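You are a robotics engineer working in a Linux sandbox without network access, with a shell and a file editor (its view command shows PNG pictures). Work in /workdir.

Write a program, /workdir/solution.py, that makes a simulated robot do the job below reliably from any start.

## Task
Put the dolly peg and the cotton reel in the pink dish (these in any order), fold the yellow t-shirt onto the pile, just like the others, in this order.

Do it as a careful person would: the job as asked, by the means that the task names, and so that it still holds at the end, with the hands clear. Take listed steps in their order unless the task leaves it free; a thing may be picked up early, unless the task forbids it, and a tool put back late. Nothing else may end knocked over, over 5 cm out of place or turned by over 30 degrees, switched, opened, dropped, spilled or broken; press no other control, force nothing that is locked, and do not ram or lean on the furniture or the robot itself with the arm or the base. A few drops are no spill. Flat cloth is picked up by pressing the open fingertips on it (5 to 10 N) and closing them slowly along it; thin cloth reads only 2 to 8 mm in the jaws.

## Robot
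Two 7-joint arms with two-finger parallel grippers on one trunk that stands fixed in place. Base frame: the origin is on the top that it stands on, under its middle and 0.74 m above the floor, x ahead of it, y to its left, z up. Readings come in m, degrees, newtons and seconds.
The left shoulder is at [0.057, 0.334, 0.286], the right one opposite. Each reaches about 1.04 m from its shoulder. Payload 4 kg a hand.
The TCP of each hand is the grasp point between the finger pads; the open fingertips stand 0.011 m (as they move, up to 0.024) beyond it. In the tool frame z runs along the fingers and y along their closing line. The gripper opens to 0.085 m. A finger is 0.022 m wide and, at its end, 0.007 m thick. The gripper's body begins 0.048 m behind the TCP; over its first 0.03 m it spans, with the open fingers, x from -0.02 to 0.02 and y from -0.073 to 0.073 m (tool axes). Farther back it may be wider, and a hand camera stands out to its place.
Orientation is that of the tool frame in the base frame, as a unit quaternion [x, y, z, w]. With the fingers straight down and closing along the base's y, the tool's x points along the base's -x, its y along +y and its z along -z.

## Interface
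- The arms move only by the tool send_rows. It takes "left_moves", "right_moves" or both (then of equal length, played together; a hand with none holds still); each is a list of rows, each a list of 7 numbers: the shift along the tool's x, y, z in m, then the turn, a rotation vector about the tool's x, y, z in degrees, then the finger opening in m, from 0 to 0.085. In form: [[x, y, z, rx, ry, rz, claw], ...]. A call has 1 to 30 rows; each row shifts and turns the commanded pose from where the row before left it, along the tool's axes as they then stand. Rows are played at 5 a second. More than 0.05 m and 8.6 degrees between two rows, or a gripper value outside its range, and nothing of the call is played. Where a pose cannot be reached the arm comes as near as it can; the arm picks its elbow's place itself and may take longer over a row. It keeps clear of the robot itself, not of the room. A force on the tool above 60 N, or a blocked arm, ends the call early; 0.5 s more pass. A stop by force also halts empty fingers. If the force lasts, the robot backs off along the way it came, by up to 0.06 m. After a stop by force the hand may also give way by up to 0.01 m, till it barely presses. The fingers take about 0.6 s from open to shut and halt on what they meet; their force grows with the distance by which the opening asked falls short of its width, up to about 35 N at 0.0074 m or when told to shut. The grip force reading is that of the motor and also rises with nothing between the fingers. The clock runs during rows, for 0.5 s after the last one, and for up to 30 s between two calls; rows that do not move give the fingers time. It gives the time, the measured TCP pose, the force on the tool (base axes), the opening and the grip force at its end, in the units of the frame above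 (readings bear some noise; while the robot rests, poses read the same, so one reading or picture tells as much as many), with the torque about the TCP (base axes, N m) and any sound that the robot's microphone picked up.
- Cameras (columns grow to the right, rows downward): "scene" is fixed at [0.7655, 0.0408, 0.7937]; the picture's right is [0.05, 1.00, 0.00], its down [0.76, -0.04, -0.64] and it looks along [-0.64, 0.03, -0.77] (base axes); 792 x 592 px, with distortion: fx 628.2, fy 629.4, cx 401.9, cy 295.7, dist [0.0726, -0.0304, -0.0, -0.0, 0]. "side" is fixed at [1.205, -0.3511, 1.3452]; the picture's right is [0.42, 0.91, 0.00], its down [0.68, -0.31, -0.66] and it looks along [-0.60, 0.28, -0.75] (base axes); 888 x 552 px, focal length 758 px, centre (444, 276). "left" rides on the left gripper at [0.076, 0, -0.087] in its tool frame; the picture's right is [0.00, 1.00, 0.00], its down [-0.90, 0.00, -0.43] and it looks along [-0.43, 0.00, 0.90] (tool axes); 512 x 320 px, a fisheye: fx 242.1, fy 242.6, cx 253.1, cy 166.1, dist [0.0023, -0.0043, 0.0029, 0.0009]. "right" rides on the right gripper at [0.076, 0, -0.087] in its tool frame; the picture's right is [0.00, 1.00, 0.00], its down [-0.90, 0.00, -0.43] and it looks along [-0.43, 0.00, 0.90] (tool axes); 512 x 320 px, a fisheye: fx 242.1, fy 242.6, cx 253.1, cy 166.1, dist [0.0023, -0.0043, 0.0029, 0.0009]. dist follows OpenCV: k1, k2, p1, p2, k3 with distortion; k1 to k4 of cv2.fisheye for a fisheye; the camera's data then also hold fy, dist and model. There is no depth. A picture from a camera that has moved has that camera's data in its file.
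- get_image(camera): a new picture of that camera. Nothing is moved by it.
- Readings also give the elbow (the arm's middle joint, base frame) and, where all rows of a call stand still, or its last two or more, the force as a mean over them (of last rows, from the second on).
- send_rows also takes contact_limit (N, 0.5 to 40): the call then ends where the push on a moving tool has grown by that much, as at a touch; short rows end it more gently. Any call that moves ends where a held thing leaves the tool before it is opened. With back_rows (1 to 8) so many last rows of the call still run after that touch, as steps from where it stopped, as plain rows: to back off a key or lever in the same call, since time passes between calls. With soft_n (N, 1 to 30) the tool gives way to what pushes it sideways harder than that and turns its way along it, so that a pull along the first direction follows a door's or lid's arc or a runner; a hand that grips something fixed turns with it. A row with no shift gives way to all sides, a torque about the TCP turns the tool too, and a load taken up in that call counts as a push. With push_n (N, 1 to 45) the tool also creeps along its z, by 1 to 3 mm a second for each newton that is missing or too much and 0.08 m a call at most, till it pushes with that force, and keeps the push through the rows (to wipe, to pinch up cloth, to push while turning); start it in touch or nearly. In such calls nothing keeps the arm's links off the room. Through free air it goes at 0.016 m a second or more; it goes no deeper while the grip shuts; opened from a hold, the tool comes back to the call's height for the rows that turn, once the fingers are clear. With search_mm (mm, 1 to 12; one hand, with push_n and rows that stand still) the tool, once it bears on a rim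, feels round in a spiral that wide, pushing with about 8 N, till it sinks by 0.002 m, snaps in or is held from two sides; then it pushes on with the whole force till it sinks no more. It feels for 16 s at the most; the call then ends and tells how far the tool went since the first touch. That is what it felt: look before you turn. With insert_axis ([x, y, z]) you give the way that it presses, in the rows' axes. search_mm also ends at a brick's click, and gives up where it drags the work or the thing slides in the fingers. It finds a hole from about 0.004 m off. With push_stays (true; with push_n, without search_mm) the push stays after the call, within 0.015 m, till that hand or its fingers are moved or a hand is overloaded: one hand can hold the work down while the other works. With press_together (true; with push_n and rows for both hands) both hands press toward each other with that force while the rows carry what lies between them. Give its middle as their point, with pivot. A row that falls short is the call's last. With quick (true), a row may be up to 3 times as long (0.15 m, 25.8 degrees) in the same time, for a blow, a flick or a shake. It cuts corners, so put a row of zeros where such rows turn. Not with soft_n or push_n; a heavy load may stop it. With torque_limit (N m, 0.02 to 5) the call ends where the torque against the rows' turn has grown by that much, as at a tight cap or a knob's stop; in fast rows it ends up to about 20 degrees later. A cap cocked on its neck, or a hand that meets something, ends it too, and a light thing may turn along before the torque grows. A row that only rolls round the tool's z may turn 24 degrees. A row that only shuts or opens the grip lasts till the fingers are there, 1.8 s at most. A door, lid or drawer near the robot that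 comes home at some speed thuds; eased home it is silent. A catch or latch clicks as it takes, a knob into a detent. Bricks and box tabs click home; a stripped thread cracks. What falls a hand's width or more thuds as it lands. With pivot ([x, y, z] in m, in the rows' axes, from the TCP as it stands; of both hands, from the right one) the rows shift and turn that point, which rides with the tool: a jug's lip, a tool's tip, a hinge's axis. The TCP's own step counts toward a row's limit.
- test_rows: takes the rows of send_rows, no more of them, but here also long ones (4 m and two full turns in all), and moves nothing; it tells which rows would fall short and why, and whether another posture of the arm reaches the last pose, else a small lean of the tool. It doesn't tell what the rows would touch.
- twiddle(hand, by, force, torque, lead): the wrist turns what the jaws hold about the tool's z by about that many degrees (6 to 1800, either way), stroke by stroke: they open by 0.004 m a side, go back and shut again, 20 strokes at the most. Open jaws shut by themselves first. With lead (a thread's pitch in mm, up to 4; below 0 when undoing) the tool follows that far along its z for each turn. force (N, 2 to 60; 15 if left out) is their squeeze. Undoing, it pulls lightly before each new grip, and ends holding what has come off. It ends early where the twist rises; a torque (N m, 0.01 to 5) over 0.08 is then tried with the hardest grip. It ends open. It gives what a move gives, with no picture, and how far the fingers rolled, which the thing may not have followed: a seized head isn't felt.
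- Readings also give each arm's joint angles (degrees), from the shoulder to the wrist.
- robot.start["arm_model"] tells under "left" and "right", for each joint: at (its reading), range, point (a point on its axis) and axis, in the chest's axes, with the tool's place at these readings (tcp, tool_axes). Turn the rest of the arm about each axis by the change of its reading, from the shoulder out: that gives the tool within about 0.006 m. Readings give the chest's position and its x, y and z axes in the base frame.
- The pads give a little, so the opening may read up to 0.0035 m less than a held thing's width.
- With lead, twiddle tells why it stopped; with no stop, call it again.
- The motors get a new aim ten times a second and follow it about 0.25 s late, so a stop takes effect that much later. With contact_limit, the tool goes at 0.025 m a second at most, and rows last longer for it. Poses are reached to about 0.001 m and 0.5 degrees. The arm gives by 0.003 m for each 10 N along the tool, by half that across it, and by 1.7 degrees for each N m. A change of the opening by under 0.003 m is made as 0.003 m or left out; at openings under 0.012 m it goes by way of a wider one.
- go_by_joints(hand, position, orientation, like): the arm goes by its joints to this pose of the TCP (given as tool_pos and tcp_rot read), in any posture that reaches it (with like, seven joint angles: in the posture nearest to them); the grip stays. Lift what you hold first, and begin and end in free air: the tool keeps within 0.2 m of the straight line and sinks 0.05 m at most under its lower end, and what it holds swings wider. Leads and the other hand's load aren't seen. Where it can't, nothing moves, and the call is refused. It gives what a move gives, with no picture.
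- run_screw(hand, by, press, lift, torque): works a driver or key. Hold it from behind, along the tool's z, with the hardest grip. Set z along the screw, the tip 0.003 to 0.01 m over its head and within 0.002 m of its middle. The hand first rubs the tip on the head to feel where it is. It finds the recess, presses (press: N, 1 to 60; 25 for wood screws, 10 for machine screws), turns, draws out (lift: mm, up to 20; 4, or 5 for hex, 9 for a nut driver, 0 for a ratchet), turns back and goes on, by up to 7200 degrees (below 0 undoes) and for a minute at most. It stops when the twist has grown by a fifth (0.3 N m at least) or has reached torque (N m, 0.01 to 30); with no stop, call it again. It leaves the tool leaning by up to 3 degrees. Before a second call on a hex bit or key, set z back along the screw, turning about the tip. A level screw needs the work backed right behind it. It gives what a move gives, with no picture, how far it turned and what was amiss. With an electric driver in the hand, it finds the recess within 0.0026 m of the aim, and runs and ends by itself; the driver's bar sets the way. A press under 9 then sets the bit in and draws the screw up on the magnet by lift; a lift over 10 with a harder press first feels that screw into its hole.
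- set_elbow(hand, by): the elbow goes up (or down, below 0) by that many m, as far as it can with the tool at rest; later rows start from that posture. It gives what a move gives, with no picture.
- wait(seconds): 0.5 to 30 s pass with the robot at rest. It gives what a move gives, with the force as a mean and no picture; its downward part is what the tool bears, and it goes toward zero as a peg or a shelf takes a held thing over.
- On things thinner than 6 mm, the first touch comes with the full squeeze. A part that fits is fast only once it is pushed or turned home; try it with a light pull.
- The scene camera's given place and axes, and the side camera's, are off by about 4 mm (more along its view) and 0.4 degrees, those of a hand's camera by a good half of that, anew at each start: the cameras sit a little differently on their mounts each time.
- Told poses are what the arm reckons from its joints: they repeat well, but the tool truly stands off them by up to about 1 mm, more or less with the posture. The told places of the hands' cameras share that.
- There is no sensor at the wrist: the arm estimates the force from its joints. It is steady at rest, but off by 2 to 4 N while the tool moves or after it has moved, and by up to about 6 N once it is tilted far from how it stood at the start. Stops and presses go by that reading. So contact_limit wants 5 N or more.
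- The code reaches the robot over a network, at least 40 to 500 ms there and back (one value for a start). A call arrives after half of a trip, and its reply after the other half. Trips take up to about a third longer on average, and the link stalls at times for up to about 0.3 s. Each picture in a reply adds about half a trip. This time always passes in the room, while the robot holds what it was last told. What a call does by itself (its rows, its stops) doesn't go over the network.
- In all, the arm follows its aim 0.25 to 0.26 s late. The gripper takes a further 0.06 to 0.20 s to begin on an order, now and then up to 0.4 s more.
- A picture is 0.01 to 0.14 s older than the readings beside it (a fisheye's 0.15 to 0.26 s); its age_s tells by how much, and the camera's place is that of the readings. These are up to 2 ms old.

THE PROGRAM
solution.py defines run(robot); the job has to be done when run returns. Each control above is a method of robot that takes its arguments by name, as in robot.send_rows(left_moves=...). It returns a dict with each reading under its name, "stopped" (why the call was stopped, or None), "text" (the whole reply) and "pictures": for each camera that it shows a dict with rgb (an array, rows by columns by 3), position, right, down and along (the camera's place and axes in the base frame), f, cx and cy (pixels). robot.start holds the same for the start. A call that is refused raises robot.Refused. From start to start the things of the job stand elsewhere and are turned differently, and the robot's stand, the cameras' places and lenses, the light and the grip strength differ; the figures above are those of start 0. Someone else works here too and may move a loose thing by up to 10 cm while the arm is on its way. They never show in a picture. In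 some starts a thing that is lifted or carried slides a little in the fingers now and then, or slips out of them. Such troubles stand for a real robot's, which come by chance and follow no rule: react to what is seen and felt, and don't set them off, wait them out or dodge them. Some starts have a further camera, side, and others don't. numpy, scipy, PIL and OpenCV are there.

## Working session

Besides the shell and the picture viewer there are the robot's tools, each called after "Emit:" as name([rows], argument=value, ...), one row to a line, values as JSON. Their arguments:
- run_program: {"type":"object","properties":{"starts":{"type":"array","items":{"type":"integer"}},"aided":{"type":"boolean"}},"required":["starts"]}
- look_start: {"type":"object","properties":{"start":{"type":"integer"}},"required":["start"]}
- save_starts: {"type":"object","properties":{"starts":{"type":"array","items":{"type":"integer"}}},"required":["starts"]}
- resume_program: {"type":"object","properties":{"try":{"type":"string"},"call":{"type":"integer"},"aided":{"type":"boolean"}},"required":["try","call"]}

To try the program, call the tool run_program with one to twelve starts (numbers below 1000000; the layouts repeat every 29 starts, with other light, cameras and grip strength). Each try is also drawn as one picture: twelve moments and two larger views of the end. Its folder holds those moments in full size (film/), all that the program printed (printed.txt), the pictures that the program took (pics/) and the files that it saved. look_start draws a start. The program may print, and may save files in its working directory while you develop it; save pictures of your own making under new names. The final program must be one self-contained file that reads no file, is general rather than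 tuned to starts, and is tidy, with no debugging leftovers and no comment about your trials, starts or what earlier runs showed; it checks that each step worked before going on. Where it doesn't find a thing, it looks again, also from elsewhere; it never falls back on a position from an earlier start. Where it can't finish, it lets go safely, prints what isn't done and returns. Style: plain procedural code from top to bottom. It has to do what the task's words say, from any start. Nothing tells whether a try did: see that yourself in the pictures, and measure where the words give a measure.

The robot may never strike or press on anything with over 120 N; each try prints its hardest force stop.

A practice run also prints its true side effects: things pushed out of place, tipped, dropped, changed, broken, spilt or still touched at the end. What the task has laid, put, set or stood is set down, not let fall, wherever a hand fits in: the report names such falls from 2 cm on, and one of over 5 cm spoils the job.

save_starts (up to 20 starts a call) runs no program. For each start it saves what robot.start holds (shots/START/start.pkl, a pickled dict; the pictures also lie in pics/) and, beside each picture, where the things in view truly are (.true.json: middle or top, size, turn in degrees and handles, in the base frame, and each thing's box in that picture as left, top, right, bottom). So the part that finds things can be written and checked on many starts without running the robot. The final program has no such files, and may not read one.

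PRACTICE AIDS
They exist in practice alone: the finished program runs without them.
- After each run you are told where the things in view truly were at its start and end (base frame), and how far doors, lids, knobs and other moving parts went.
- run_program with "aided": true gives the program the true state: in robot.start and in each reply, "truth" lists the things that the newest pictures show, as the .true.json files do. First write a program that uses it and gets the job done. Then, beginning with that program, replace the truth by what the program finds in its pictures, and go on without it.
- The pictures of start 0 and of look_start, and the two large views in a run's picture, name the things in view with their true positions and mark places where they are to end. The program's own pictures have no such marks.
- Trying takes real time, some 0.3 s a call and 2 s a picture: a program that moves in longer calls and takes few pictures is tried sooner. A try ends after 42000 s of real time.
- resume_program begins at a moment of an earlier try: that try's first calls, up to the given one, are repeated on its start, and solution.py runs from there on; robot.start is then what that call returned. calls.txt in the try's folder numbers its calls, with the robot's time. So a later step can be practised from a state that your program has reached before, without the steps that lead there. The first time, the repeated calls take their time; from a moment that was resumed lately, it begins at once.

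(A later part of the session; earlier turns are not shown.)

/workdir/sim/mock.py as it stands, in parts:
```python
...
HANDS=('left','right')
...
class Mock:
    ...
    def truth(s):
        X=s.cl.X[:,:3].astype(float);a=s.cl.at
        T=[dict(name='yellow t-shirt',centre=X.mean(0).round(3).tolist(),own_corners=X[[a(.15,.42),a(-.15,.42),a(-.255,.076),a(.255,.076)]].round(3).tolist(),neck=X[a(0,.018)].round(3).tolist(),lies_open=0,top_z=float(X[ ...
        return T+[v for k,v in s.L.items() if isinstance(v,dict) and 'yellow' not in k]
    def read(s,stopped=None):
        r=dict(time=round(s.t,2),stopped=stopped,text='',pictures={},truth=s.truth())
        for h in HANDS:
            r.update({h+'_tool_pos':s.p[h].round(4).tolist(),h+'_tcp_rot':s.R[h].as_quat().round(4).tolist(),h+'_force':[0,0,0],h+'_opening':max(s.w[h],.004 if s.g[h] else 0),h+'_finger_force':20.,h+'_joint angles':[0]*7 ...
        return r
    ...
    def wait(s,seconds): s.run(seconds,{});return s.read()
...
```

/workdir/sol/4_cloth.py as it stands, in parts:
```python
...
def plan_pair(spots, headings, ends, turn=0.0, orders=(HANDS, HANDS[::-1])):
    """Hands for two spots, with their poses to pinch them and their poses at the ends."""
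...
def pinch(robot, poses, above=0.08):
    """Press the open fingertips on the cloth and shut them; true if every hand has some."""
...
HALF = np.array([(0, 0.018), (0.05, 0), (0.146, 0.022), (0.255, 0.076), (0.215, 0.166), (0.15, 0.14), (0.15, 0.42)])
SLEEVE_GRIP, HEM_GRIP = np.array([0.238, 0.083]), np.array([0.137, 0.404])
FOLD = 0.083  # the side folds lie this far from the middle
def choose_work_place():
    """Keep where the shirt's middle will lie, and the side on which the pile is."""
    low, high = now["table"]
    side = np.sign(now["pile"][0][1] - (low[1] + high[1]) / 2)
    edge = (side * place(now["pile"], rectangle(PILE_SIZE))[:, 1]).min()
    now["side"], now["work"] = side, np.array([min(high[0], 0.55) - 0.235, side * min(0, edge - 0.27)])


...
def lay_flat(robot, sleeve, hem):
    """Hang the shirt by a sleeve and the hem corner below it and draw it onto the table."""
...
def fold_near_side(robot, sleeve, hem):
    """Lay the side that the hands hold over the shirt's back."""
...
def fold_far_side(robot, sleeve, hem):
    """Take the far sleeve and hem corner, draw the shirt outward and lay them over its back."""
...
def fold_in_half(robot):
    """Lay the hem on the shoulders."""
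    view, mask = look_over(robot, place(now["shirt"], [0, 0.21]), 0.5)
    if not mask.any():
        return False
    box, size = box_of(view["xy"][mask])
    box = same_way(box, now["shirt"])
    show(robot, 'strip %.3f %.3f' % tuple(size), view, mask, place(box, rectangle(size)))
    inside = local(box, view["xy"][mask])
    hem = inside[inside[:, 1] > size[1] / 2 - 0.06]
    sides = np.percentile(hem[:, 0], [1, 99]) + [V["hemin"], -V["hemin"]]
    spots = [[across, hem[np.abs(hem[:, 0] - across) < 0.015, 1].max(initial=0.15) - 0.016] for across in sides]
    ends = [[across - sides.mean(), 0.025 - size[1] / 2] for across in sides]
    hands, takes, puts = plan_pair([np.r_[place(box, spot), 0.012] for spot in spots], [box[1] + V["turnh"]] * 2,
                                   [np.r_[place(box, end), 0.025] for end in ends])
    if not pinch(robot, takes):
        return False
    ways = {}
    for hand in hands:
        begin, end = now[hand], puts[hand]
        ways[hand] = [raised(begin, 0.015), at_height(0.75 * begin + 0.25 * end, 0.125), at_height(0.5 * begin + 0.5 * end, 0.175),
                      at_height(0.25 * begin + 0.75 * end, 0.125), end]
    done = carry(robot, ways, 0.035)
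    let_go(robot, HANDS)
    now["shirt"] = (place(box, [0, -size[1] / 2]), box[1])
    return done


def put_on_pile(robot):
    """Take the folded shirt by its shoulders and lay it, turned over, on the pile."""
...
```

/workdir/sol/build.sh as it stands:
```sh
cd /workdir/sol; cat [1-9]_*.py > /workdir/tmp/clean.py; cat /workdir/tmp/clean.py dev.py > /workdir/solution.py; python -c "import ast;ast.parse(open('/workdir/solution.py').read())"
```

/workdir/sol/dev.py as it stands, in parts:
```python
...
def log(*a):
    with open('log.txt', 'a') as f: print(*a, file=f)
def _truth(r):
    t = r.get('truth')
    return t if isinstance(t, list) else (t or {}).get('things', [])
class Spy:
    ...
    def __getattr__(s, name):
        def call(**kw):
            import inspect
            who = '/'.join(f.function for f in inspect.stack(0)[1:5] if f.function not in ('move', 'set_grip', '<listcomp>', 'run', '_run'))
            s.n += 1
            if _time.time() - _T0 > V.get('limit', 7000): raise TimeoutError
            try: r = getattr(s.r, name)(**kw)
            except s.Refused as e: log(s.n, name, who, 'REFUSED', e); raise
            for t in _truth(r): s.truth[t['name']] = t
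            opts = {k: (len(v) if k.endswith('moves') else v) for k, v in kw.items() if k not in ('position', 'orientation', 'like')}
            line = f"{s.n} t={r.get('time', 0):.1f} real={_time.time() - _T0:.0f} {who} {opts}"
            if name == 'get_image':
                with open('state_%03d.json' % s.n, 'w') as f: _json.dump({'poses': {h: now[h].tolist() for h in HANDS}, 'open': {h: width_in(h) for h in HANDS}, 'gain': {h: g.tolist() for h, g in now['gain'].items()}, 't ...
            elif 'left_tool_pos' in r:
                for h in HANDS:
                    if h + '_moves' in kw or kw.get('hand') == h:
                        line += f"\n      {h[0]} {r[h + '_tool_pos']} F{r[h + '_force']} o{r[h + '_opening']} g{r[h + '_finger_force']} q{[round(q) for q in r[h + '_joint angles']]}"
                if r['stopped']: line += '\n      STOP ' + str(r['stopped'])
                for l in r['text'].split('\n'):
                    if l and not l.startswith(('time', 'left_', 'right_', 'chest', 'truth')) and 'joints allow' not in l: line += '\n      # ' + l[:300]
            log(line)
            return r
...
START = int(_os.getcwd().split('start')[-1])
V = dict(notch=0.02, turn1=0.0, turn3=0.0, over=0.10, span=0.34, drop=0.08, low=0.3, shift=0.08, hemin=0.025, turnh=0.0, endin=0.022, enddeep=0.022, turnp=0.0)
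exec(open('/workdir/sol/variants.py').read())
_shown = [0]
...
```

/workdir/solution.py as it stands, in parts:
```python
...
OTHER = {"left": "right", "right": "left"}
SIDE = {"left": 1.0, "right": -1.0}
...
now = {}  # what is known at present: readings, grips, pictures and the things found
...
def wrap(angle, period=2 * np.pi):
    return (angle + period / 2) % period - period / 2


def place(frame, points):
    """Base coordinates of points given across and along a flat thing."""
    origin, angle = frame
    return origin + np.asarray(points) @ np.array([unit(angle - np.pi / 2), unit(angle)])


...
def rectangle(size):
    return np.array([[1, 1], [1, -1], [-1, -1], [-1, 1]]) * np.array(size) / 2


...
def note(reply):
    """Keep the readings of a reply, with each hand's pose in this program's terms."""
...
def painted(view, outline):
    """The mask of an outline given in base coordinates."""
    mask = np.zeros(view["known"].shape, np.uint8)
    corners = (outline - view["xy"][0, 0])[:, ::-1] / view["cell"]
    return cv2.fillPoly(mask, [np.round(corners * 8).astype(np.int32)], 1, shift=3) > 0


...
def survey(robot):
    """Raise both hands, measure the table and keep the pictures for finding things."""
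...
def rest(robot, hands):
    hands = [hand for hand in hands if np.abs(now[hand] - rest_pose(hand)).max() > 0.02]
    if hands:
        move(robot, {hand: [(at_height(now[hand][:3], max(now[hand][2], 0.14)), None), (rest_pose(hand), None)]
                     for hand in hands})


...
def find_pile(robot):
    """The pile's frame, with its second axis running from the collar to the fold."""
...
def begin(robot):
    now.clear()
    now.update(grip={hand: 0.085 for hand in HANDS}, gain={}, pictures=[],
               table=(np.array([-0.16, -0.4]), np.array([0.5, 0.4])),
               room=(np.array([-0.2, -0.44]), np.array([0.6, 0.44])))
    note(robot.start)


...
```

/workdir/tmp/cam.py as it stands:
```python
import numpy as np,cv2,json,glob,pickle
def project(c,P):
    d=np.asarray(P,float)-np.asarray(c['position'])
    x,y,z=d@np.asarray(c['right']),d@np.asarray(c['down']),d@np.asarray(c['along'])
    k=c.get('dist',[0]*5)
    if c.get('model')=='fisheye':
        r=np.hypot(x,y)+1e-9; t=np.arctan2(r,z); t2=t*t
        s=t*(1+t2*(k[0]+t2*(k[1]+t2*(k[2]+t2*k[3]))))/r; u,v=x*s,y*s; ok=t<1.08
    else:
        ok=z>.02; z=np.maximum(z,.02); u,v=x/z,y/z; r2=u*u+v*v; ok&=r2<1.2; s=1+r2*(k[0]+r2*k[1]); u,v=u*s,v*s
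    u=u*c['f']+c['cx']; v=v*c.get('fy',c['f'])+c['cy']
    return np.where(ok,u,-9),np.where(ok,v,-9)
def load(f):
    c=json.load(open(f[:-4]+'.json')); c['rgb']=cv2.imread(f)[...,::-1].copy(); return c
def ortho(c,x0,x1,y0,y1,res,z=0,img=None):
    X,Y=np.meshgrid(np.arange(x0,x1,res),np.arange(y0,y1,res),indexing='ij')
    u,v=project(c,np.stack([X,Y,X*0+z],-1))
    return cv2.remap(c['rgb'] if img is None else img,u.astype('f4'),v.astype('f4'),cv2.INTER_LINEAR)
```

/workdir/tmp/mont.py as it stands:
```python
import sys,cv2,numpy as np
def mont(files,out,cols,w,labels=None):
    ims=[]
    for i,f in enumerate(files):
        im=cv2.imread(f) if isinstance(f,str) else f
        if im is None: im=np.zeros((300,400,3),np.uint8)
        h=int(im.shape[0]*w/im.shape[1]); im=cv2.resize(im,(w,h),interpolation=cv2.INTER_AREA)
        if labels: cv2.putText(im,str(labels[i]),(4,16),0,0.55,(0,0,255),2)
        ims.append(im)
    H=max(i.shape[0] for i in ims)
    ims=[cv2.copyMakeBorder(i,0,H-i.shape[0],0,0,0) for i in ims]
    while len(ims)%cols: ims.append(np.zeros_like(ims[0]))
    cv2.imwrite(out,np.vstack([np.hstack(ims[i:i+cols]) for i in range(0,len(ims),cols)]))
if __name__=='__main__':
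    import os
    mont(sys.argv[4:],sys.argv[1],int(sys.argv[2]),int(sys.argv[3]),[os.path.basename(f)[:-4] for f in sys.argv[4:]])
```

```bash
cd /workdir/sim; cat go2.py; sed -n 1,200p mock.py; cat ../tmp/layouts.py | head -40; ls ../runs | tail -20
```

```text
import sys,os
from mock import *
from mont import mont
n=int(sys.argv[1])
d=f'/workdir/tmp/mock/x_start{n}';os.makedirs(d,exist_ok=True);os.chdir(d);os.system('rm -f *')
G={};exec(compile(open('/workdir/solution.py').read(),'/workdir/solution.py','exec'),G)
m=Mock(n);now=G['now']
def draw_out(robot,first,second):
    far=-G['SIDE'][first];x,y=now['work'];fr=(np.array([x,y-far*.21]),far*np.pi/2)
    m.flat(fr[0],np.degrees(fr[1]));m.awake=m.t
    sp=[np.r_[G['place'](fr,g*[far,1]),.008] for g in(G['SLEEVE_GRIP'],G['HEM_GRIP'])]
    _,t,_=G['plan_pair'](sp,[fr[1]]*2,sp,orders=[(first,second)])
    return G['pinch'](robot,t)
def find_sleeve(*a): return True
if len(sys.argv)<3: G['draw_out']=draw_out;G['find_sleeve']=find_sleeve
G['put_in_dish']=lambda r,n:G['find_dish'](r)
t=time.time();G['run'](m);print('sim %.0f real %.0f calls %d'%(m.t,time.time()-t,m.calls))
if m.film: mont(m.film[-40:],'film.png',8,250)
import sys,os,pickle,copy,time,numpy as np,cv2
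sys.path[:0]=['/workdir/sim','/workdir/tmp']
from scipy.spatial.transform import Rotation as Rot
from cloth import Cloth,draw,HALF
from cam import project
from layouts import layout
HANDS=('left','right')
class Refused(Exception): pass
def ext(w): return np.interp(w,[0,.02,.04,.06,.085],[.024,.0238,.0225,.019,.011])
def boxmesh(c,half,yaw):
    a=np.radians(yaw);R=np.array([[np.cos(a),-np.sin(a),0],[np.sin(a),np.cos(a),0],[0,0,1]]);return obox(np.array(c),R,half)
def obox(c,R,half):
    o=[]
    for k in range(3):
        for s in(-1,1):
            q=np.zeros((4,3));q[:,k]=s;q[:,(k+1)%3]=[1,1,-1,-1];q[:,(k+2)%3]=[1,-1,-1,1];q=c+(q*half)@R.T;o+=[q[[0,1,2]],q[[0,2,3]]]
    return np.array(o)
class Mock:
    Refused=Refused
    def __init__(s,n=13,c=.017,mut=.6,muc=.6,seed=0,state=None,out='/workdir/tmp/mock',quiet=False):
        s.rng=np.random.RandomState(seed);s.out=out;s.quiet=quiet;s.st=st=pickle.load(open(f'/workdir/shots/{n%29}/start.pkl','rb'));s.L=L=layout(n%29)
        s.hold={};s.cl=Cloth(c,mut,muc);s.t=0;s.film=[];s.calls=0
        s.p={h:np.array(st[h+'_tool_pos'],float) for h in HANDS};s.R={h:Rot.from_quat(st[h+'_tcp_rot']) for h in HANDS};s.w={h:.085 for h in HANDS};s.g={h:None for h in HANDS};s.w0={h:.085 for h in HANDS}
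        t=L['table'];s.tab=([(t[0]+t[1])/2,(t[2]+t[3])/2,-.02],[(t[1]-t[0])/2,(t[3]-t[2])/2,.02],0)
        P=L['folded teal t-shirt'];s.pile=([*P['centre'][:2],.021],[.0945,.1145,.021],P['yaw'])
        s.cl.boxes([s.tab,s.pile]+[([.06,y,0],[.045,.045,.3],0) for y in(.33,-.33)]+[([-.03,0,0],[.045,.045,.3],0)])
        if state is not None: s.cl.X[:,:3]=state
        else: s.heap(L['yellow t-shirt']['centre'][:2],seed)
        s.awake=-9
        s.start=dict(st);s.start.update(s.read());s.start['pictures']=st['pictures']
    def heap(s,at,seed):
        f='/workdir/sim/heap%d.npy'%seed
        if not os.path.exists(f):
            c=Cloth(.017,.6,.6);c.boxes([([0,0,-.02],[2,2,.02],0)]);r=np.random.RandomState(seed);i=[r.randint(c.n)];p=c.X[i,:3].astype(float);p[0,2]=.55;c.advance(600,i,p);c.advance(300,i,p)
            for z in np.linspace(.5,.07,8): c.advance(70,i,np.array([[*(p[0,:2]+r.randn(2)*.035),z]]))
            c.advance(300);np.save(f,c.X[:,:3])
        X=np.load(f);X[:,:2]+=at-X[:,:2].mean(0);s.cl.X[:,:3]=X
    def flat(s,origin,yaw,up=1):
        a=np.radians(yaw);v=np.array([np.cos(a),np.sin(a)]);u=up*np.array([v[1],-v[0]]);s.cl.X[:,:2]=origin+s.cl.U[:,:1]*u+s.cl.U[:,1:]*v;s.cl.X[:,2]=.002;s.cl.V[:]=0
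    def truth(s):
        X=s.cl.X[:,:3].astype(float);a=s.cl.at
        T=[dict(name='yellow t-shirt',centre=X.mean(0).round(3).tolist(),own_corners=X[[a(.15,.42),a(-.15,.42),a(-.255,.076),a(.255,.076)]].round(3).tolist(),neck=X[a(0,.018)].round(3).tolist(),lies_open=0,top_z=float(X[:,2].max()))]
        return T+[v for k,v in s.L.items() if isinstance(v,dict) and 'yellow' not in k]
    def read(s,stopped=None):
        r=dict(time=round(s.t,2),stopped=stopped,text='',pictures={},truth=s.truth())
        for h in HANDS:
            r.update({h+'_tool_pos':s.p[h].round(4).tolist(),h+'_tcp_rot':s.R[h].as_quat().round(4).tolist(),h+'_force':[0,0,0],h+'_opening':max(s.w[h],.004 if s.g[h] else 0),h+'_finger_force':20.,h+'_joint angles':[0]*7,h+'_elbow':[0,0,0]})
        return r
    def tip(s,h): return s.p[h]+s.R[h].apply([0,0,ext(s.w[h])])
    def catch(s,h):
        X=s.cl.X[:,:3].astype(float);tip=s.tip(h);y=s.R[h].apply([0,1,0]);x=np.cross(y,[0,0,-1]);w=s.w[h]
        d=X-tip;a,b=d@x,d@y;k=np.where((abs(a)<.0135)&(abs(b)<w/2+.004)&(d[:,2]>-.012)&(d[:,2]<.05))[0]
        if len(k): s.g[h]=dict(ids=k,a=a[k],b=b[k],z=X[k,2]-X[k,2].min(),w=w,loc=s.R[h].inv().apply(d[k]),R=s.R[h],x=x,y=y)
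    def held(s,h):
        g=s.g[h];half=g['w']/2+.004;f=np.clip(s.w[h]/g['w'],0,1);b=g['b'];lay=np.minimum(g['z'],.012)
        q=g['a'][:,None]*g['x']+(b*max(f,.12)+np.sign(b)*lay*.4*(1-f))[:,None]*g['y'];q[:,2]=(half-abs(b))*np.sqrt(1-f*f)+g['z']*f+lay*(1-f)*.5
        return s.tip(h)+s.R[h].apply(g['R'].inv().apply(q))
    def run(s,T,goal):
        n=max(1,int(round(T/.04)));P0=dict(s.p);R0=dict(s.R);W0=dict(s.w)
        for k in range(1,n+1):
            for h,(p,R,w) in goal.items():
                s.p[h]=P0[h]+(p-P0[h])*k/n;s.R[h]=R0[h]*Rot.from_rotvec((R0[h].inv()*R).as_rotvec()*k/n)
                if w<s.w[h]-1e-4 and not s.g[h] and s.w[h]>.015 and s.tip(h)[2]<.09: s.catch(h)
                if w>s.w[h] and s.w[h]>.008: s.g[h]=None
                s.w[h]+=np.clip(w-s.w[h],-.0055,.0055);s.rigid(h,w)
            s.sim(10)
    def rigid(s,h,w):
        tip=s.p[h]+s.R[h].apply([0,0,.024]);x=s.R[h].apply([0,1,0]);yaw=np.degrees(np.arctan2(x[1],x[0]));k=s.hold.get(h)
        if k:
            t=s.L[k[0]]
            if w>k[3]: del s.hold[h];print('   put',k[0],np.round(t['centre'],3));t['centre'][2]=t['size'][2]/2+.002;return
            old=np.array(t['centre']),t['yaw'];t['centre']=(s.p[h]+s.R[h].apply(k[1])).tolist();t['yaw']=yaw+k[2];s.w[h]=k[3]
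            if 'dish' in k[0]:
                for n in('dolly peg','cotton reel'):
                    o=s.L[n];d=np.array(o['centre'])-old[0]
                    if np.hypot(*d[:2])<.06: o['centre']=(t['centre']+Rot.from_euler('z',t['yaw']-old[1],degrees=True).apply(d)).tolist();o['yaw']+=t['yaw']-old[1]
        elif w<s.w[h] and tip[2]<.03:
            for n,wd in(('dolly peg',.015),('cotton reel',.031),('pink dish',.005)):
                t=s.L.get(n)
                if not t: continue
                d=Rot.from_euler('z',-t['yaw'],degrees=True).apply(tip-t['centre'])
                if s.w[h]<wd+.006 and (np.hypot(*d[:2])<.012 if wd>.01 else abs(max(abs(d[0])-.047,abs(d[1])-.072))<.008): s.hold[h]=(n,s.R[h].inv().apply(t['centre']-s.p[h]),t['yaw']-yaw,wd);break
    def sim(s,n):
        H=[h for h in HANDS if s.g[h]];s.t+=n*.004
        if H: s.cl.advance(n,np.concatenate([s.g[h]['ids'] for h in H]),np.concatenate([s.held(h) for h in H]));s.awake=s.t
        elif s.t-getattr(s,'awake',0)<1.5: s.cl.advance(n)
    def floor(s,h):
        t=s.tip(h);c,half,yaw=s.pile;a=np.radians(yaw);d=t[:2]-c[:2]
        return .042 if abs(d@[np.cos(a),np.sin(a)])<half[0] and abs(d@[-np.sin(a),np.cos(a)])<half[1] else 0
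    def send_rows(s,left_moves=None,right_moves=None,push_n=None,quick=False,**kw):
        M={h:np.array(m,float) for h,m in zip(HANDS,(left_moves,right_moves)) if m is not None};n={len(m) for m in M.values()};s.calls+=1
        if len(n)!=1 or not 1<=max(n)<=30: raise Refused('row count')
        for m in M.values():
            k=3 if quick else 1
            if np.linalg.norm(m[:,:3],axis=1).max()>.0499*k or np.linalg.norm(m[:,3:6],axis=1).max()>8.6*k or m[:,6].min()<0 or m[:,6].max()>.085: raise Refused('row too long')
        if push_n:
            s.run(.3,{h:(s.p[h]+[0,0,s.floor(h)+.003-s.tip(h)[2]],s.R[h],s.w[h]) for h in M})
        for k in range(max(n)):
            goal={h:(s.p[h]+s.R[h].apply(m[k,:3]),s.R[h]*Rot.from_rotvec(np.radians(m[k,3:6])),m[k,6]) for h,m in M.items()}
            s.run(.2,goal);s.check()
        s.run(.64,{h:(s.p[h],s.R[h],M[h][-1,6]) for h in M});s.t-s.awake<2 and s.frame()
        return s.read()
    def check(s):
        for h in HANDS:
            if s.tip(h)[2]<s.floor(h)-.006: print('  !! tip below surface',h,s.tip(h).round(3))
        if all(s.g.values()):
            a,b=(s.g[h]['ids'] for h in HANDS);d=np.linalg.norm(s.cl.U[a][:,None]-s.cl.U[b],axis=2).min();e=np.linalg.norm(s.tip('left')-s.tip('right'))
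            if e>d+.035: print('  !! overstretch %.3f of %.3f'%(e,d))
    def go_by_joints(s,hand,position,orientation,like=None):
        s.p[hand]=np.array(position);s.R[hand]=Rot.from_quat(orientation);return s.read()
    def wait(s,seconds): s.run(seconds,{});return s.read()
    def mesh(s,skip=None):
        X=s.cl.X[:,:3].astype(float);T=[X[s.cl.T]];N=np.cross(T[0][:,1]-T[0][:,0],T[0][:,2]-T[0][:,0]);C=[np.tile([215,170,20.],(len(N),1))]
        def add(t,col): T.append(t);C.append(np.tile(np.array(col,float),(len(t),1)))
        for h in HANDS:
            R=s.R[h].as_matrix()
            for sg in(-1,1): add(obox(s.p[h]+R@[0,sg*(s.w[h]/2+.004),ext(s.w[h])-.035],R,[.011,.0035,.035]),(40,40,40))
            if h!=skip: add(obox(s.p[h]+R@[0,0,-.1],R,[.03,.045,.05]),(50,50,50))
        for n,col in (('dolly peg',(200,170,115)),('cotton reel',(200,170,115)),('pink dish',(215,125,160))):
            t=s.L.get(n)
            if not t: continue
            c,z=np.array(t['centre']),np.array(t['size'])/2
            if 'dish' in n:
                a=np.radians(t['yaw']);u=np.array([np.cos(a),np.sin(a),0]);v=np.array([-u[1],u[0],0])
                for k in(-1,1): add(boxmesh(c+k*u*.047,[.003,.075,.0175],t['yaw']),col);add(boxmesh(c+k*v*.072,[.05,.003,.0175],t['yaw']),col)
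                for i in(-2,-1,0,1,2):
                    for j in(-1,0,1): add(boxmesh(c*[1,1,0]+u*j*.03+v*i*.028-[0,0,.004],[.016,.015,.002],t['yaw']),col)
            elif 'peg' in n:
                a=np.radians(t['yaw'])
                for k in(-1,0,1): add(boxmesh(c+k*.032*np.array([np.cos(a),np.sin(a),0]),[.016,.008,.008],t['yaw']),col)
            else:
                for yaw in(0,30,60):
                    add(boxmesh(c,[.0105,.0105,.015],yaw),(40,90,170))
                    for k in(-1,1): add(boxmesh(c+[0,0,k*.018],[.012,.012,.003],yaw),col)
        return np.concatenate(T),np.concatenate(C)
    def render(s,c,W,H,skip=None):
        im=np.zeros((H,W,3),'u1');im[:]=(165,120,80);pos=np.array(c['position'])
        def poly(P,col):
            P=np.concatenate([np.linspace(a,b,30) for a,b in zip(P,np.roll(P,-1,0))]);d=P-pos;x,y,z=d@c['right'],d@c['down'],d@c['along']
            if c.get('model')=='fisheye': r=np.hypot(x,y)+1e-9;k=np.arctan2(r,z)/r
            else: k=1/np.maximum(z,.05)
            cv2.fillPoly(im,[(np.c_[x*k*c['f']+c['cx'],y*k*c.get('fy',c['f'])+c['cy']]*8).astype('i4')],col,8,3)
        t=s.L['table'];poly(np.array([[t[0],t[2],0],[t[1],t[2],0],[t[1],t[3],0],[t[0],t[3],0.]]),(205,205,205))
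        q=boxmesh(*s.pile)[-2:];poly(np.r_[q[0],q[1][2:]],(50,160,145))
        T,C=s.mesh(skip);N=np.cross(T[:,1]-T[:,0],T[:,2]-T[:,0]);N/=np.linalg.norm(N,axis=1)[:,None]+1e-12;sh=.45+.55*abs(N@[.3,.3,.9])
        u,v=project(c,T);ok=(u!=-9).all(1);uv=(np.stack([u,v],-1)*8).astype('i4');D=(T.mean(1)-pos);D=np.linalg.norm(D,axis=1)
        for k in np.argsort(-D):
            if ok[k]: cv2.fillConvexPoly(im,uv[k],tuple(map(float,C[k]*sh[k])),8,3)
        return im
    def get_image(s,camera):
        c={k:v for k,v in s.st['pictures'][camera if camera in s.st['pictures'] else 'scene'].items() if k!='rgb'};H,W=s.st['pictures'][camera if camera in s.st['pictures'] else 'scene']['rgb'].shape[:2]
        if camera in HANDS:
            R=s.R[camera];c.update(position=s.p[camera]+R.apply([.076,0,-.087]),right=R.apply([0,1,0]),down=R.apply([-.903,0,-.43]),along=R.apply([-.43,0,.903]))
        s.run(.3,{});c['rgb']=s.render(c,W,H,camera);s.pics=getattr(s,'pics',0)+1;cv2.imwrite('pic%03d_%s.png'%(s.pics,camera),c['rgb'][...,::-1]);return dict(pictures={camera:c},stopped=None,text='',truth=s.truth(),time=s.t)
    def view(s,centre=None,el=50,f=520):
        X=s.cl.X[:,:3].mean(0) if centre is None else np.array(centre);e=np.radians(el);al=np.array([-np.cos(e),0,-np.sin(e)])
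        c=dict(position=X-al*.9,right=np.array([0,1,0.]),down=np.cross(al,[0,1,0.]),along=al,f=f,cx=200,cy=160);im=s.render(c,400,320)[...,::-1].copy()
        cv2.putText(im,'%d t=%.1f'%(s.calls,s.t),(250,14),0,.5,(255,0,0),1);return im
    def frame(s): s.film.append(s.view())
import json,glob,numpy as np
def layout(s):
    D={}
    for f in glob.glob(f'/workdir/shots/{s}/pics/*.true.json'):
        for t in json.load(open(f))['things']: D.setdefault(t['name'],t)
    cls='B' if s in (2,4,8,15,16,25) else 'C' if s in (10,11) else 'A'
    D['table']={'A':(-.23,.49,-.45,.95),'B':(-.23,.49,-.95,.45),'C':(-.1,.62,-.45,.95)}[cls] if s!=13 else (-.2,.52,-.64,.76)
    D['cls']=cls
    if s==13: D['folded teal t-shirt']=dict(name='folded teal t-shirt',centre=[.303,.272,.031],size=[.189,.229,.021],yaw=90.)
    return D
006_start187
006_start216
006_start245
006_start274
006_start42
006_start71
007_start2
008_start8
009_start0
009_start1
009_start10
009_start11
009_start13
009_start2
009_start22
009_start26
009_start3
009_start4
009_start6
009_start8
```

```bash
cd /workdir/sol; python - <<'E'
import re
s=open('4_cloth.py').read()
s=s.replace('''    sides = np.percentile(hem[:, 0], [1, 99]) + [V["hemin"], -V["hemin"]]
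''','''    sides = np.percentile(hem[:, 0], [1, 99]).mean() + np.array([-1, 1]) * (FOLD + 0.004 - V["hemin"])
''')
open('4_cloth.py','w').write(s)
d=open('dev.py').read()
d=d.replace("span=0.34","span=0.325").replace("turnh=0.0","turnh=np.pi/2").replace("turnp=0.0","turnp=np.pi/2")
d=d.replace("""            for t in _truth(r): s.truth[t['name']] = t
""","""            for t in _truth(r): s.truth[t['name']] = t
            if V.get('dz') and 'left_tool_pos' in r:
                r = dict(r)
                for h in HANDS: r[h + '_tool_pos'] = [round(a - b, 4) for a, b in zip(r[h + '_tool_pos'], (0, 0, V['dz']))]
""")
d+='''
def dry(robot):
    global holding, look_over, show, set_grip
    begin(robot); survey(robot); now['pile'] = find_pile(robot)
    if 'mock' in _os.getcwd(): now['pile'] = (now['pile'][0], np.pi * (START % 29 in (10, 11)) + wrap(now['pile'][1], np.pi))
    choose_work_place(); rest(robot, HANDS)
    first = "right" if now['side'] > 0 else "left"; second = OTHER[first]
    V['dz'] = 0.0 if 'mock' in _os.getcwd() else 0.08; note(robot.wait(seconds=0.5))
    holding = lambda hands: True; show = lambda *a: None
    grip = set_grip; used = []
    def set_grip(robot, openings, **o):
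        if o and not used: used.append(1); return grip(robot, openings, **o)
        return grip(robot, openings)
    far = -SIDE[first]; x, y = now['work']; fr = (np.array([x, y - far * .21]), far * np.pi / 2); over = look_over
    shape = [None]
    def look_over(robot, centre, height):
        view, _ = over(robot, centre, height); view['known'][:] = True
        return view, painted(view, shape[0])
    for h, sg in ((first, -1), (second, 1)):
        pass
    sp = [np.r_[place(fr, g * [far, 1]), .008] for g in (SLEEVE_GRIP, HEM_GRIP)]
    _, t, _ = plan_pair(sp, [fr[1]] * 2, sp, orders=[(first, second)]); pinch(robot, t)
    log('STEP lay', lay_flat(robot, first, second)); log('STEP near', fold_near_side(robot, first, second))
    shape[0] = place(fr, np.r_[HALF, [(-FOLD, 0.42), (-FOLD, 0.008), (-0.05, 0)]] * [far, 1]); log('STEP far', fold_far_side(robot, first, second))
    shape[0] = place(now['shirt'], rectangle((0.177, 0.425)) + [0, 0.21]); log('STEP half', fold_in_half(robot))
    shape[0] = place(now['shirt'], rectangle((0.177, 0.215)) + [0, 0.107]); log('STEP pile', put_on_pile(robot))
if V.get('dry'): _run = dry
'''
open('dev.py','w').write(d)
open('variants.py','w').write("""V['dry']=1
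if START>=29: V['turnh']=V['turnp']=0.0
""")
E
sh build.sh; cd ../sim; cat go.py; cat > go3.py <<'E'
import sys,os
from mock import *
n=int(sys.argv[1])
d=f'/workdir/tmp/mock/x_start{n}';os.makedirs(d,exist_ok=True);os.chdir(d);os.system('rm -f *')
G={};exec(compile(open('/workdir/solution.py').read(),'/workdir/solution.py','exec'),G)
m=Mock(n);m.catch=lambda h:None;m.frame=lambda:None
G['run'](m)
E
nproc; for n in 0 29 2 31 10 39 13 42 22 51 1 30; do (python go3.py $n >/dev/null 2>&1 &) ; done; sleep 100; for n in 0 29 2 31 10 39 13 42 22 51 1 30; do echo == $n; grep -E "pair|STRAIN|STEP|Error" ../tmp/mock/x_start$n/log.txt | sed 's/array//g' | cut -c1-330; done
```

```text
import sys,os
from mock import *
from mont import mont
n=int(sys.argv[1]);seed=int(sys.argv[2]) if len(sys.argv)>2 else 0
d=f'/workdir/tmp/mock/x_start{n}';os.makedirs(d,exist_ok=True);os.chdir(d);os.system('rm -f *')
G={};exec(compile(open('/workdir/solution.py').read(),'/workdir/solution.py','exec'),G)
m=Mock(n,seed=seed);t=time.time();G['run'](m);print('sim %.0f real %.0f calls %d'%(m.t,time.time()-t,m.calls))
if m.film: mont(m.film[-48:],'film.png',8,250)
2
== 0
pair [np.float64(0.1), np.float64(0.1), np.float64(0.1), np.float64(0.1)] ('right', 'left') {'right': ([ 0.493, -0.127,  0.008,  1.571,  0.   ,  0.   ]), 'left': ([ 0.392,  0.194,  0.008, -1.571,  0.   , -0.   ])} {'right': ([ 0.493, -0.127,  0.008,  1.571,  0.   ,  0.   ]), 'left': ([ 0.392,  0.194,  0.008, -1.571,  0.   ,  0. 
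STEP lay True
STEP near True
pair [np.float64(0.06), np.float64(0.06), np.float64(0.18), np.float64(0.18)] ('right', 'left') {'right': ([ 0.494, -0.128,  0.008,  1.571,  0.   ,  0.   ]), 'left': ([0.392, 0.197, 0.008, 1.571, 0.   , 0.   ])} {'right': ([ 0.263, -0.127,  0.018,  1.571,  0.   ,  0.   ]), 'left': ([0.364, 0.194, 0.018, 1.571, 0.   , 0.   ])}
STEP far True
pair [np.float64(1.55), np.float64(8.47), np.float64(1.13), np.float64(2.72), np.float64(1.1), np.float64(2.91), np.float64(0.32), np.float64(1.87)] ('right', 'left') {'right': ([ 0.273,  0.196,  0.012,  3.142,  0.14 , -0.   ]), 'left': ([ 0.397,  0.196,  0.012, -0.   ,  0.   , -0.   ])} {'right': ([ 0.273, -0.187,  0.025,  3.14
STEP half True
pair [np.float64(7.27), np.float64(14.28), np.float64(8.06), np.float64(17.24), np.float64(0.87), np.float64(7.87), np.float64(5.12), np.float64(6.25)] ('right', 'left') {'right': ([ 0.269, -0.19 ,  0.02 ,  0.   , -0.07 , -0.   ]), 'left': ([ 0.401, -0.19 ,  0.02 ,  0.   , -0.419, -0.   ])} {'right': ([ 0.177,  0.477,  0.062,  1
   STRAIN left 2.49 7 / 9 [ 0.428 -0.19   0.08   0.    -0.419 -0.   ]
STEP pile True
== 29
pair [np.float64(0.1), np.float64(0.1), np.float64(0.1), np.float64(0.1)] ('right', 'left') {'right': ([ 0.493, -0.127,  0.008,  1.571,  0.   ,  0.   ]), 'left': ([ 0.392,  0.194,  0.008, -1.571,  0.   , -0.   ])} {'right': ([ 0.493, -0.127,  0.008,  1.571,  0.   ,  0.   ]), 'left': ([ 0.392,  0.194,  0.008, -1.571,  0.   ,  0. 
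STEP lay True
STEP near True
pair [np.float64(0.06), np.float64(0.06), np.float64(0.18), np.float64(0.18)] ('right', 'left') {'right': ([ 0.494, -0.128,  0.008,  1.571,  0.   ,  0.   ]), 'left': ([0.392, 0.197, 0.008, 1.571, 0.   , 0.   ])} {'right': ([ 0.263, -0.127,  0.018,  1.571,  0.   ,  0.   ]), 'left': ([0.364, 0.194, 0.018, 1.571, 0.   , 0.   ])}
STEP far True
pair [np.float64(2.68), np.float64(2.79), np.float64(3.17), np.float64(4.45), np.float64(0.93), np.float64(0.92), np.float64(1.48), np.float64(1.1)] ('right', 'left') {'right': ([0.273, 0.196, 0.012, 1.571, 0.   , 0.838]), 'left': ([ 0.397,  0.196,  0.012,  1.571, -0.   , -0.419])} {'right': ([ 0.273, -0.187,  0.025,  1.571,  0.
   STRAIN left 1.49 2 / 3 [ 0.414 -0.187  0.135  1.571 -0.393  0.   ]
STEP half True
   STRAIN left 1.49 0 / 8 [ 0.414 -0.187  0.135  1.571 -0.393  0.   ]
pair [np.float64(8.81), np.float64(6.65), np.float64(6.51), np.float64(6.59), np.float64(2.18), np.float64(2.95), np.float64(2.21), np.float64(2.98)] ('right', 'left') {'right': ([ 0.269, -0.19 ,  0.02 ,  1.571,  0.   , -0.14 ]), 'left': ([ 0.401, -0.19 ,  0.02 , -1.571,  0.   , -0.908])} {'right': ([ 0.177,  0.477,  0.062,  3.0
STEP pile True
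== 2
pair [np.float64(0.1), np.float64(0.14), np.float64(0.1), np.float64(0.14)] ('right', 'left') {'right': ([ 0.493, -0.528,  0.008, -1.571,  0.   , -0.   ]), 'left': ([ 0.392, -0.207,  0.008, -1.571,  0.   , -0.   ])} {'right': ([ 0.493, -0.528,  0.008, -1.571,  0.   ,  0.   ]), 'left': ([ 0.392, -0.207,  0.008, -1.571,  0.   ,  0
STEP lay True
STEP near True
pair [np.float64(0.09), np.float64(0.15), np.float64(0.13), np.float64(0.18)] ('right', 'left') {'right': ([ 0.494, -0.529,  0.008, -1.571,  0.   , -0.   ]), 'left': ([ 0.392, -0.204,  0.008, -1.571,  0.   , -0.   ])} {'right': ([ 0.263, -0.528,  0.018, -1.571, -0.131,  0.   ]), 'left': ([ 0.364, -0.207,  0.018, -1.571,  0.   , 
STEP far True
pair [np.float64(1.92), np.float64(13.9), np.float64(0.75), np.float64(7.6), np.float64(3.71), np.float64(9.83), np.float64(12.99), np.float64(23.54)] ('left', 'right') {'left': ([ 0.273, -0.205,  0.012, -3.142,  0.14 ,  0.   ]), 'right': ([ 0.397, -0.205,  0.012,  0.   ,  0.   ,  0.   ])} {'left': ([ 0.273, -0.588,  0.025, -3.1
STEP half True
pair [np.float64(127.61), np.float64(127.74), np.float64(126.83), np.float64(126.99), np.float64(130.26), np.float64(127.64), np.float64(120.95), np.float64(125.76)] ('right', 'left') {'right': ([ 0.269, -0.591,  0.02 , -3.142,  0.908,  0.   ]), 'left': ([ 0.401, -0.591,  0.02 , -0.   ,  0.838, -0.   ])} {'right': ([ 0.257, -0.1
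   STRAIN right 6.68 12 / 15 [ 0.192 -0.591  0.08  -3.142  0.908  0.   ]
   STRAIN left 118.35 12 / 15 [ 0.334 -0.591  0.08  -0.     0.838 -0.   ]
   STRAIN right 2.67 1 / 16 [ 0.256 -0.591  0.05  -3.142  0.907  0.   ]
   STRAIN left 115.63 1 / 16 [ 0.391 -0.591  0.049  0.     0.838  0.   ]
STEP pile True
== 31
pair [np.float64(0.1), np.float64(0.14), np.float64(0.1), np.float64(0.14)] ('right', 'left') {'right': ([ 0.493, -0.528,  0.008, -1.571,  0.   , -0.   ]), 'left': ([ 0.392, -0.207,  0.008, -1.571,  0.   , -0.   ])} {'right': ([ 0.493, -0.528,  0.008, -1.571,  0.   ,  0.   ]), 'left': ([ 0.392, -0.207,  0.008, -1.571,  0.   ,  0
STEP lay True
STEP near True
pair [np.float64(0.09), np.float64(0.15), np.float64(0.13), np.float64(0.18)] ('right', 'left') {'right': ([ 0.494, -0.529,  0.008, -1.571,  0.   , -0.   ]), 'left': ([ 0.392, -0.204,  0.008, -1.571,  0.   , -0.   ])} {'right': ([ 0.263, -0.528,  0.018, -1.571, -0.131,  0.   ]), 'left': ([ 0.364, -0.207,  0.018, -1.571,  0.   , 
STEP far True
pair [np.float64(1.5), np.float64(1.47), np.float64(2.27), np.float64(2.24), np.float64(2.95), np.float64(4.82), np.float64(3.61), np.float64(6.47)] ('left', 'right') {'left': ([ 0.273, -0.205,  0.012, -1.571, -0.   , -0.838]), 'right': ([ 0.397, -0.205,  0.012, -1.571, -0.   ,  0.419])} {'left': ([ 0.273, -0.588,  0.025, -1.571
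STEP half True
pair [np.float64(0.83), np.float64(0.9), np.float64(21.94), np.float64(21.92), np.float64(5.35), np.float64(21.91), np.float64(6.81), np.float64(22.13)] ('left', 'right') {'left': ([ 0.269, -0.591,  0.02 , -1.571, -0.   , -0.908]), 'right': ([ 0.401, -0.591,  0.02 , -1.571, -0.   ,  0.279])} {'left': ([ 0.257, -0.105,  0.062,  0
   STRAIN left 2.28 4 / 6 [ 0.294 -0.08   0.107  0.602  0.347 -0.026]
   STRAIN right 2.28 4 / 6 [ 0.22   0.029  0.107  0.602 -0.301 -0.196]
STEP pile True
== 10
pair [np.float64(0.1), np.float64(0.1), np.float64(0.1), np.float64(0.1)] ('left', 'right') {'left': ([0.553, 0.433, 0.008, 1.571, 0.   , 0.   ]), 'right': ([0.452, 0.112, 0.008, 1.571, 0.   , 0.   ])} {'left': ([0.553, 0.433, 0.008, 1.571, 0.   , 0.   ]), 'right': ([0.452, 0.112, 0.008, 1.571, 0.   , 0.   ])}
STEP lay True
STEP near True
pair [np.float64(0.11), np.float64(0.11), np.float64(0.1), np.float64(0.1)] ('left', 'right') {'left': ([ 0.554,  0.433,  0.008, -1.571,  0.   , -0.   ]), 'right': ([0.452, 0.108, 0.008, 1.571, 0.   , 0.   ])} {'left': ([ 0.323,  0.433,  0.018, -1.571,  0.   , -0.131]), 'right': ([0.424, 0.112, 0.018, 1.571, 0.   , 0.   ])}
STEP far True
pair [np.float64(0.4), np.float64(0.4), np.float64(5.75), np.float64(3.46), np.float64(1.07), np.float64(2.79), np.float64(2.54), np.float64(7.6)] ('left', 'right') {'left': ([ 0.457,  0.11 ,  0.012,  0.   , -0.209, -0.   ]), 'right': ([ 0.333,  0.11 ,  0.012,  3.142, -0.   ,  0.   ])} {'left': ([0.457, 0.493, 0.025, 0.   , 0.  
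STEP half True
pair [np.float64(51.33), np.float64(54.76), np.float64(85.01), np.float64(88.29), np.float64(61.12), np.float64(109.44), np.float64(63.48), np.float64(110.9)] ('left', 'right') {'left': ([0.461, 0.496, 0.02 , 0.   , 0.419, 0.   ]), 'right': ([0.329, 0.496, 0.02 , 0.   , 0.559, 0.   ])} {'left': ([ 0.312,  0.008,  0.062,  1.518, 
   STRAIN left 14.77 11 / 13 [0.434 0.496 0.08  0.    0.419 0.   ]
   STRAIN right 52.53 11 / 13 [0.292 0.496 0.08  0.    0.559 0.   ]
   STRAIN left 8.71 1 / 14 [ 0.459  0.496  0.045 -0.     0.419 -0.   ]
   STRAIN right 46.59 1 / 14 [0.325 0.496 0.046 0.    0.558 0.   ]
STEP pile True
== 39
pair [np.float64(0.1), np.float64(0.1), np.float64(0.1), np.float64(0.1)] ('left', 'right') {'left': ([0.553, 0.433, 0.008, 1.571, 0.   , 0.   ]), 'right': ([0.452, 0.112, 0.008, 1.571, 0.   , 0.   ])} {'left': ([0.553, 0.433, 0.008, 1.571, 0.   , 0.   ]), 'right': ([0.452, 0.112, 0.008, 1.571, 0.   , 0.   ])}
STEP lay True
STEP near True
pair [np.float64(0.11), np.float64(0.11), np.float64(0.1), np.float64(0.1)] ('left', 'right') {'left': ([ 0.554,  0.433,  0.008, -1.571,  0.   , -0.   ]), 'right': ([0.452, 0.108, 0.008, 1.571, 0.   , 0.   ])} {'left': ([ 0.323,  0.433,  0.018, -1.571,  0.   , -0.131]), 'right': ([0.424, 0.112, 0.018, 1.571, 0.   , 0.   ])}
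STEP far True
pair [np.float64(0.94), np.float64(1.28), np.float64(0.96), np.float64(1.3), np.float64(1.34), np.float64(1.35), np.float64(1.27), np.float64(1.28)] ('left', 'right') {'left': ([ 0.457,  0.11 ,  0.012, -1.571,  0.   , -0.838]), 'right': ([0.333, 0.11 , 0.012, 1.571, 0.   , 0.419])} {'left': ([ 0.457,  0.493,  0.025, -1.571, -0.2
STEP half True
pair [np.float64(4.41), np.float64(4.75), np.float64(0.7), np.float64(1.04), np.float64(11.58), np.float64(1.01), np.float64(11.82), np.float64(1.29)] ('left', 'right') {'left': ([ 0.461,  0.496,  0.02 , -1.571,  0.   , -0.489]), 'right': ([0.329, 0.496, 0.02 , 1.571, 0.   , 0.628])} {'left': ([ 0.312,  0.008,  0.062, -0.052,  0
STEP pile True
== 13
pair [np.float64(0.1), np.float64(0.1), np.float64(0.1), np.float64(0.1)] ('right', 'left') {'right': ([ 0.521, -0.212,  0.008,  1.571, -0.   ,  0.   ]), 'left': ([ 0.42 ,  0.109,  0.008, -1.571,  0.   , -0.   ])} {'right': ([ 0.521, -0.212,  0.008,  1.571,  0.   ,  0.   ]), 'left': ([ 0.42 ,  0.109,  0.008, -1.571,  0.   ,  0. 
STEP lay True
STEP near True
pair [np.float64(0.07), np.float64(0.07), np.float64(0.16), np.float64(0.16)] ('right', 'left') {'right': ([ 0.522, -0.213,  0.008,  1.571, -0.   ,  0.   ]), 'left': ([ 0.42 ,  0.113,  0.008, -1.571,  0.   , -0.   ])} {'right': ([ 0.291, -0.212,  0.018,  1.571,  0.   , -0.131]), 'left': ([ 0.392,  0.109,  0.018, -1.571,  0.   , 
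STEP far True
pair [np.float64(0.52), np.float64(3.83), np.float64(0.37), np.float64(1.15), np.float64(0.8), np.float64(1.85), np.float64(0.65), np.float64(0.94)] ('left', 'right') {'left': ([ 0.301,  0.111,  0.012, -3.142,  0.14 ,  0.   ]), 'right': ([ 0.425,  0.111,  0.012, -0.   ,  0.   , -0.   ])} {'left': ([ 0.301, -0.272,  0.025, -3.142
STEP half True
pair [np.float64(3.88), np.float64(15.59), np.float64(0.74), np.float64(9.95), np.float64(8.44), np.float64(18.82), np.float64(9.58), np.float64(15.6)] ('left', 'right') {'left': ([ 0.297, -0.275,  0.02 , -3.142,  0.07 ,  0.   ]), 'right': ([ 0.429, -0.275,  0.02 , -0.   , -0.07 ,  0.   ])} {'left': ([ 0.216,  0.208,  0.062, -1.
STEP pile True
== 42
pair [np.float64(0.1), np.float64(0.1), np.float64(0.1), np.float64(0.1)] ('right', 'left') {'right': ([ 0.521, -0.212,  0.008,  1.571, -0.   ,  0.   ]), 'left': ([ 0.42 ,  0.109,  0.008, -1.571,  0.   , -0.   ])} {'right': ([ 0.521, -0.212,  0.008,  1.571,  0.   ,  0.   ]), 'left': ([ 0.42 ,  0.109,  0.008, -1.571,  0.   ,  0. 
STEP lay True
STEP near True
pair [np.float64(0.07), np.float64(0.07), np.float64(0.16), np.float64(0.16)] ('right', 'left') {'right': ([ 0.522, -0.213,  0.008,  1.571, -0.   ,  0.   ]), 'left': ([ 0.42 ,  0.113,  0.008, -1.571,  0.   , -0.   ])} {'right': ([ 0.291, -0.212,  0.018,  1.571,  0.   , -0.131]), 'left': ([ 0.392,  0.109,  0.018, -1.571,  0.   , 
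STEP far True
pair [np.float64(2.74), np.float64(2.95), np.float64(1.62), np.float64(2.08), np.float64(1.17), np.float64(1.17), np.float64(1.18), np.float64(1.18)] ('right', 'left') {'right': ([0.301, 0.111, 0.012, 1.571, 0.   , 0.838]), 'left': ([ 0.425,  0.111,  0.012, -1.571,  0.   , -0.419])} {'right': ([ 0.301, -0.272,  0.025,  1.571,  0
   STRAIN right 3.77 7 / 10 [ 0.301 -0.178  0.125  1.571  0.098  0.897]
STEP half True
pair [np.float64(1.02), np.float64(1.3), np.float64(7.97), np.float64(14.86), np.float64(0.89), np.float64(0.83), np.float64(0.88), np.float64(0.82)] ('right', 'left') {'right': ([ 0.297, -0.275,  0.02 , -1.571, -0.   ,  0.768]), 'left': ([ 0.429, -0.275,  0.02 ,  1.571, -0.   , -0.349])} {'right': ([ 0.216,  0.208,  0.062, -0.0
STEP pile True
== 22
== 51
== 1
== 30grep: ../tmp/mock/x_start22/log.txt: No such file or directory
grep: ../tmp/mock/x_start51/log.txt: No such file or directory
grep: ../tmp/mock/x_start1/log.txt: No such file or directory
grep: ../tmp/mock/x_start30/log.txt: No such file or directory
```

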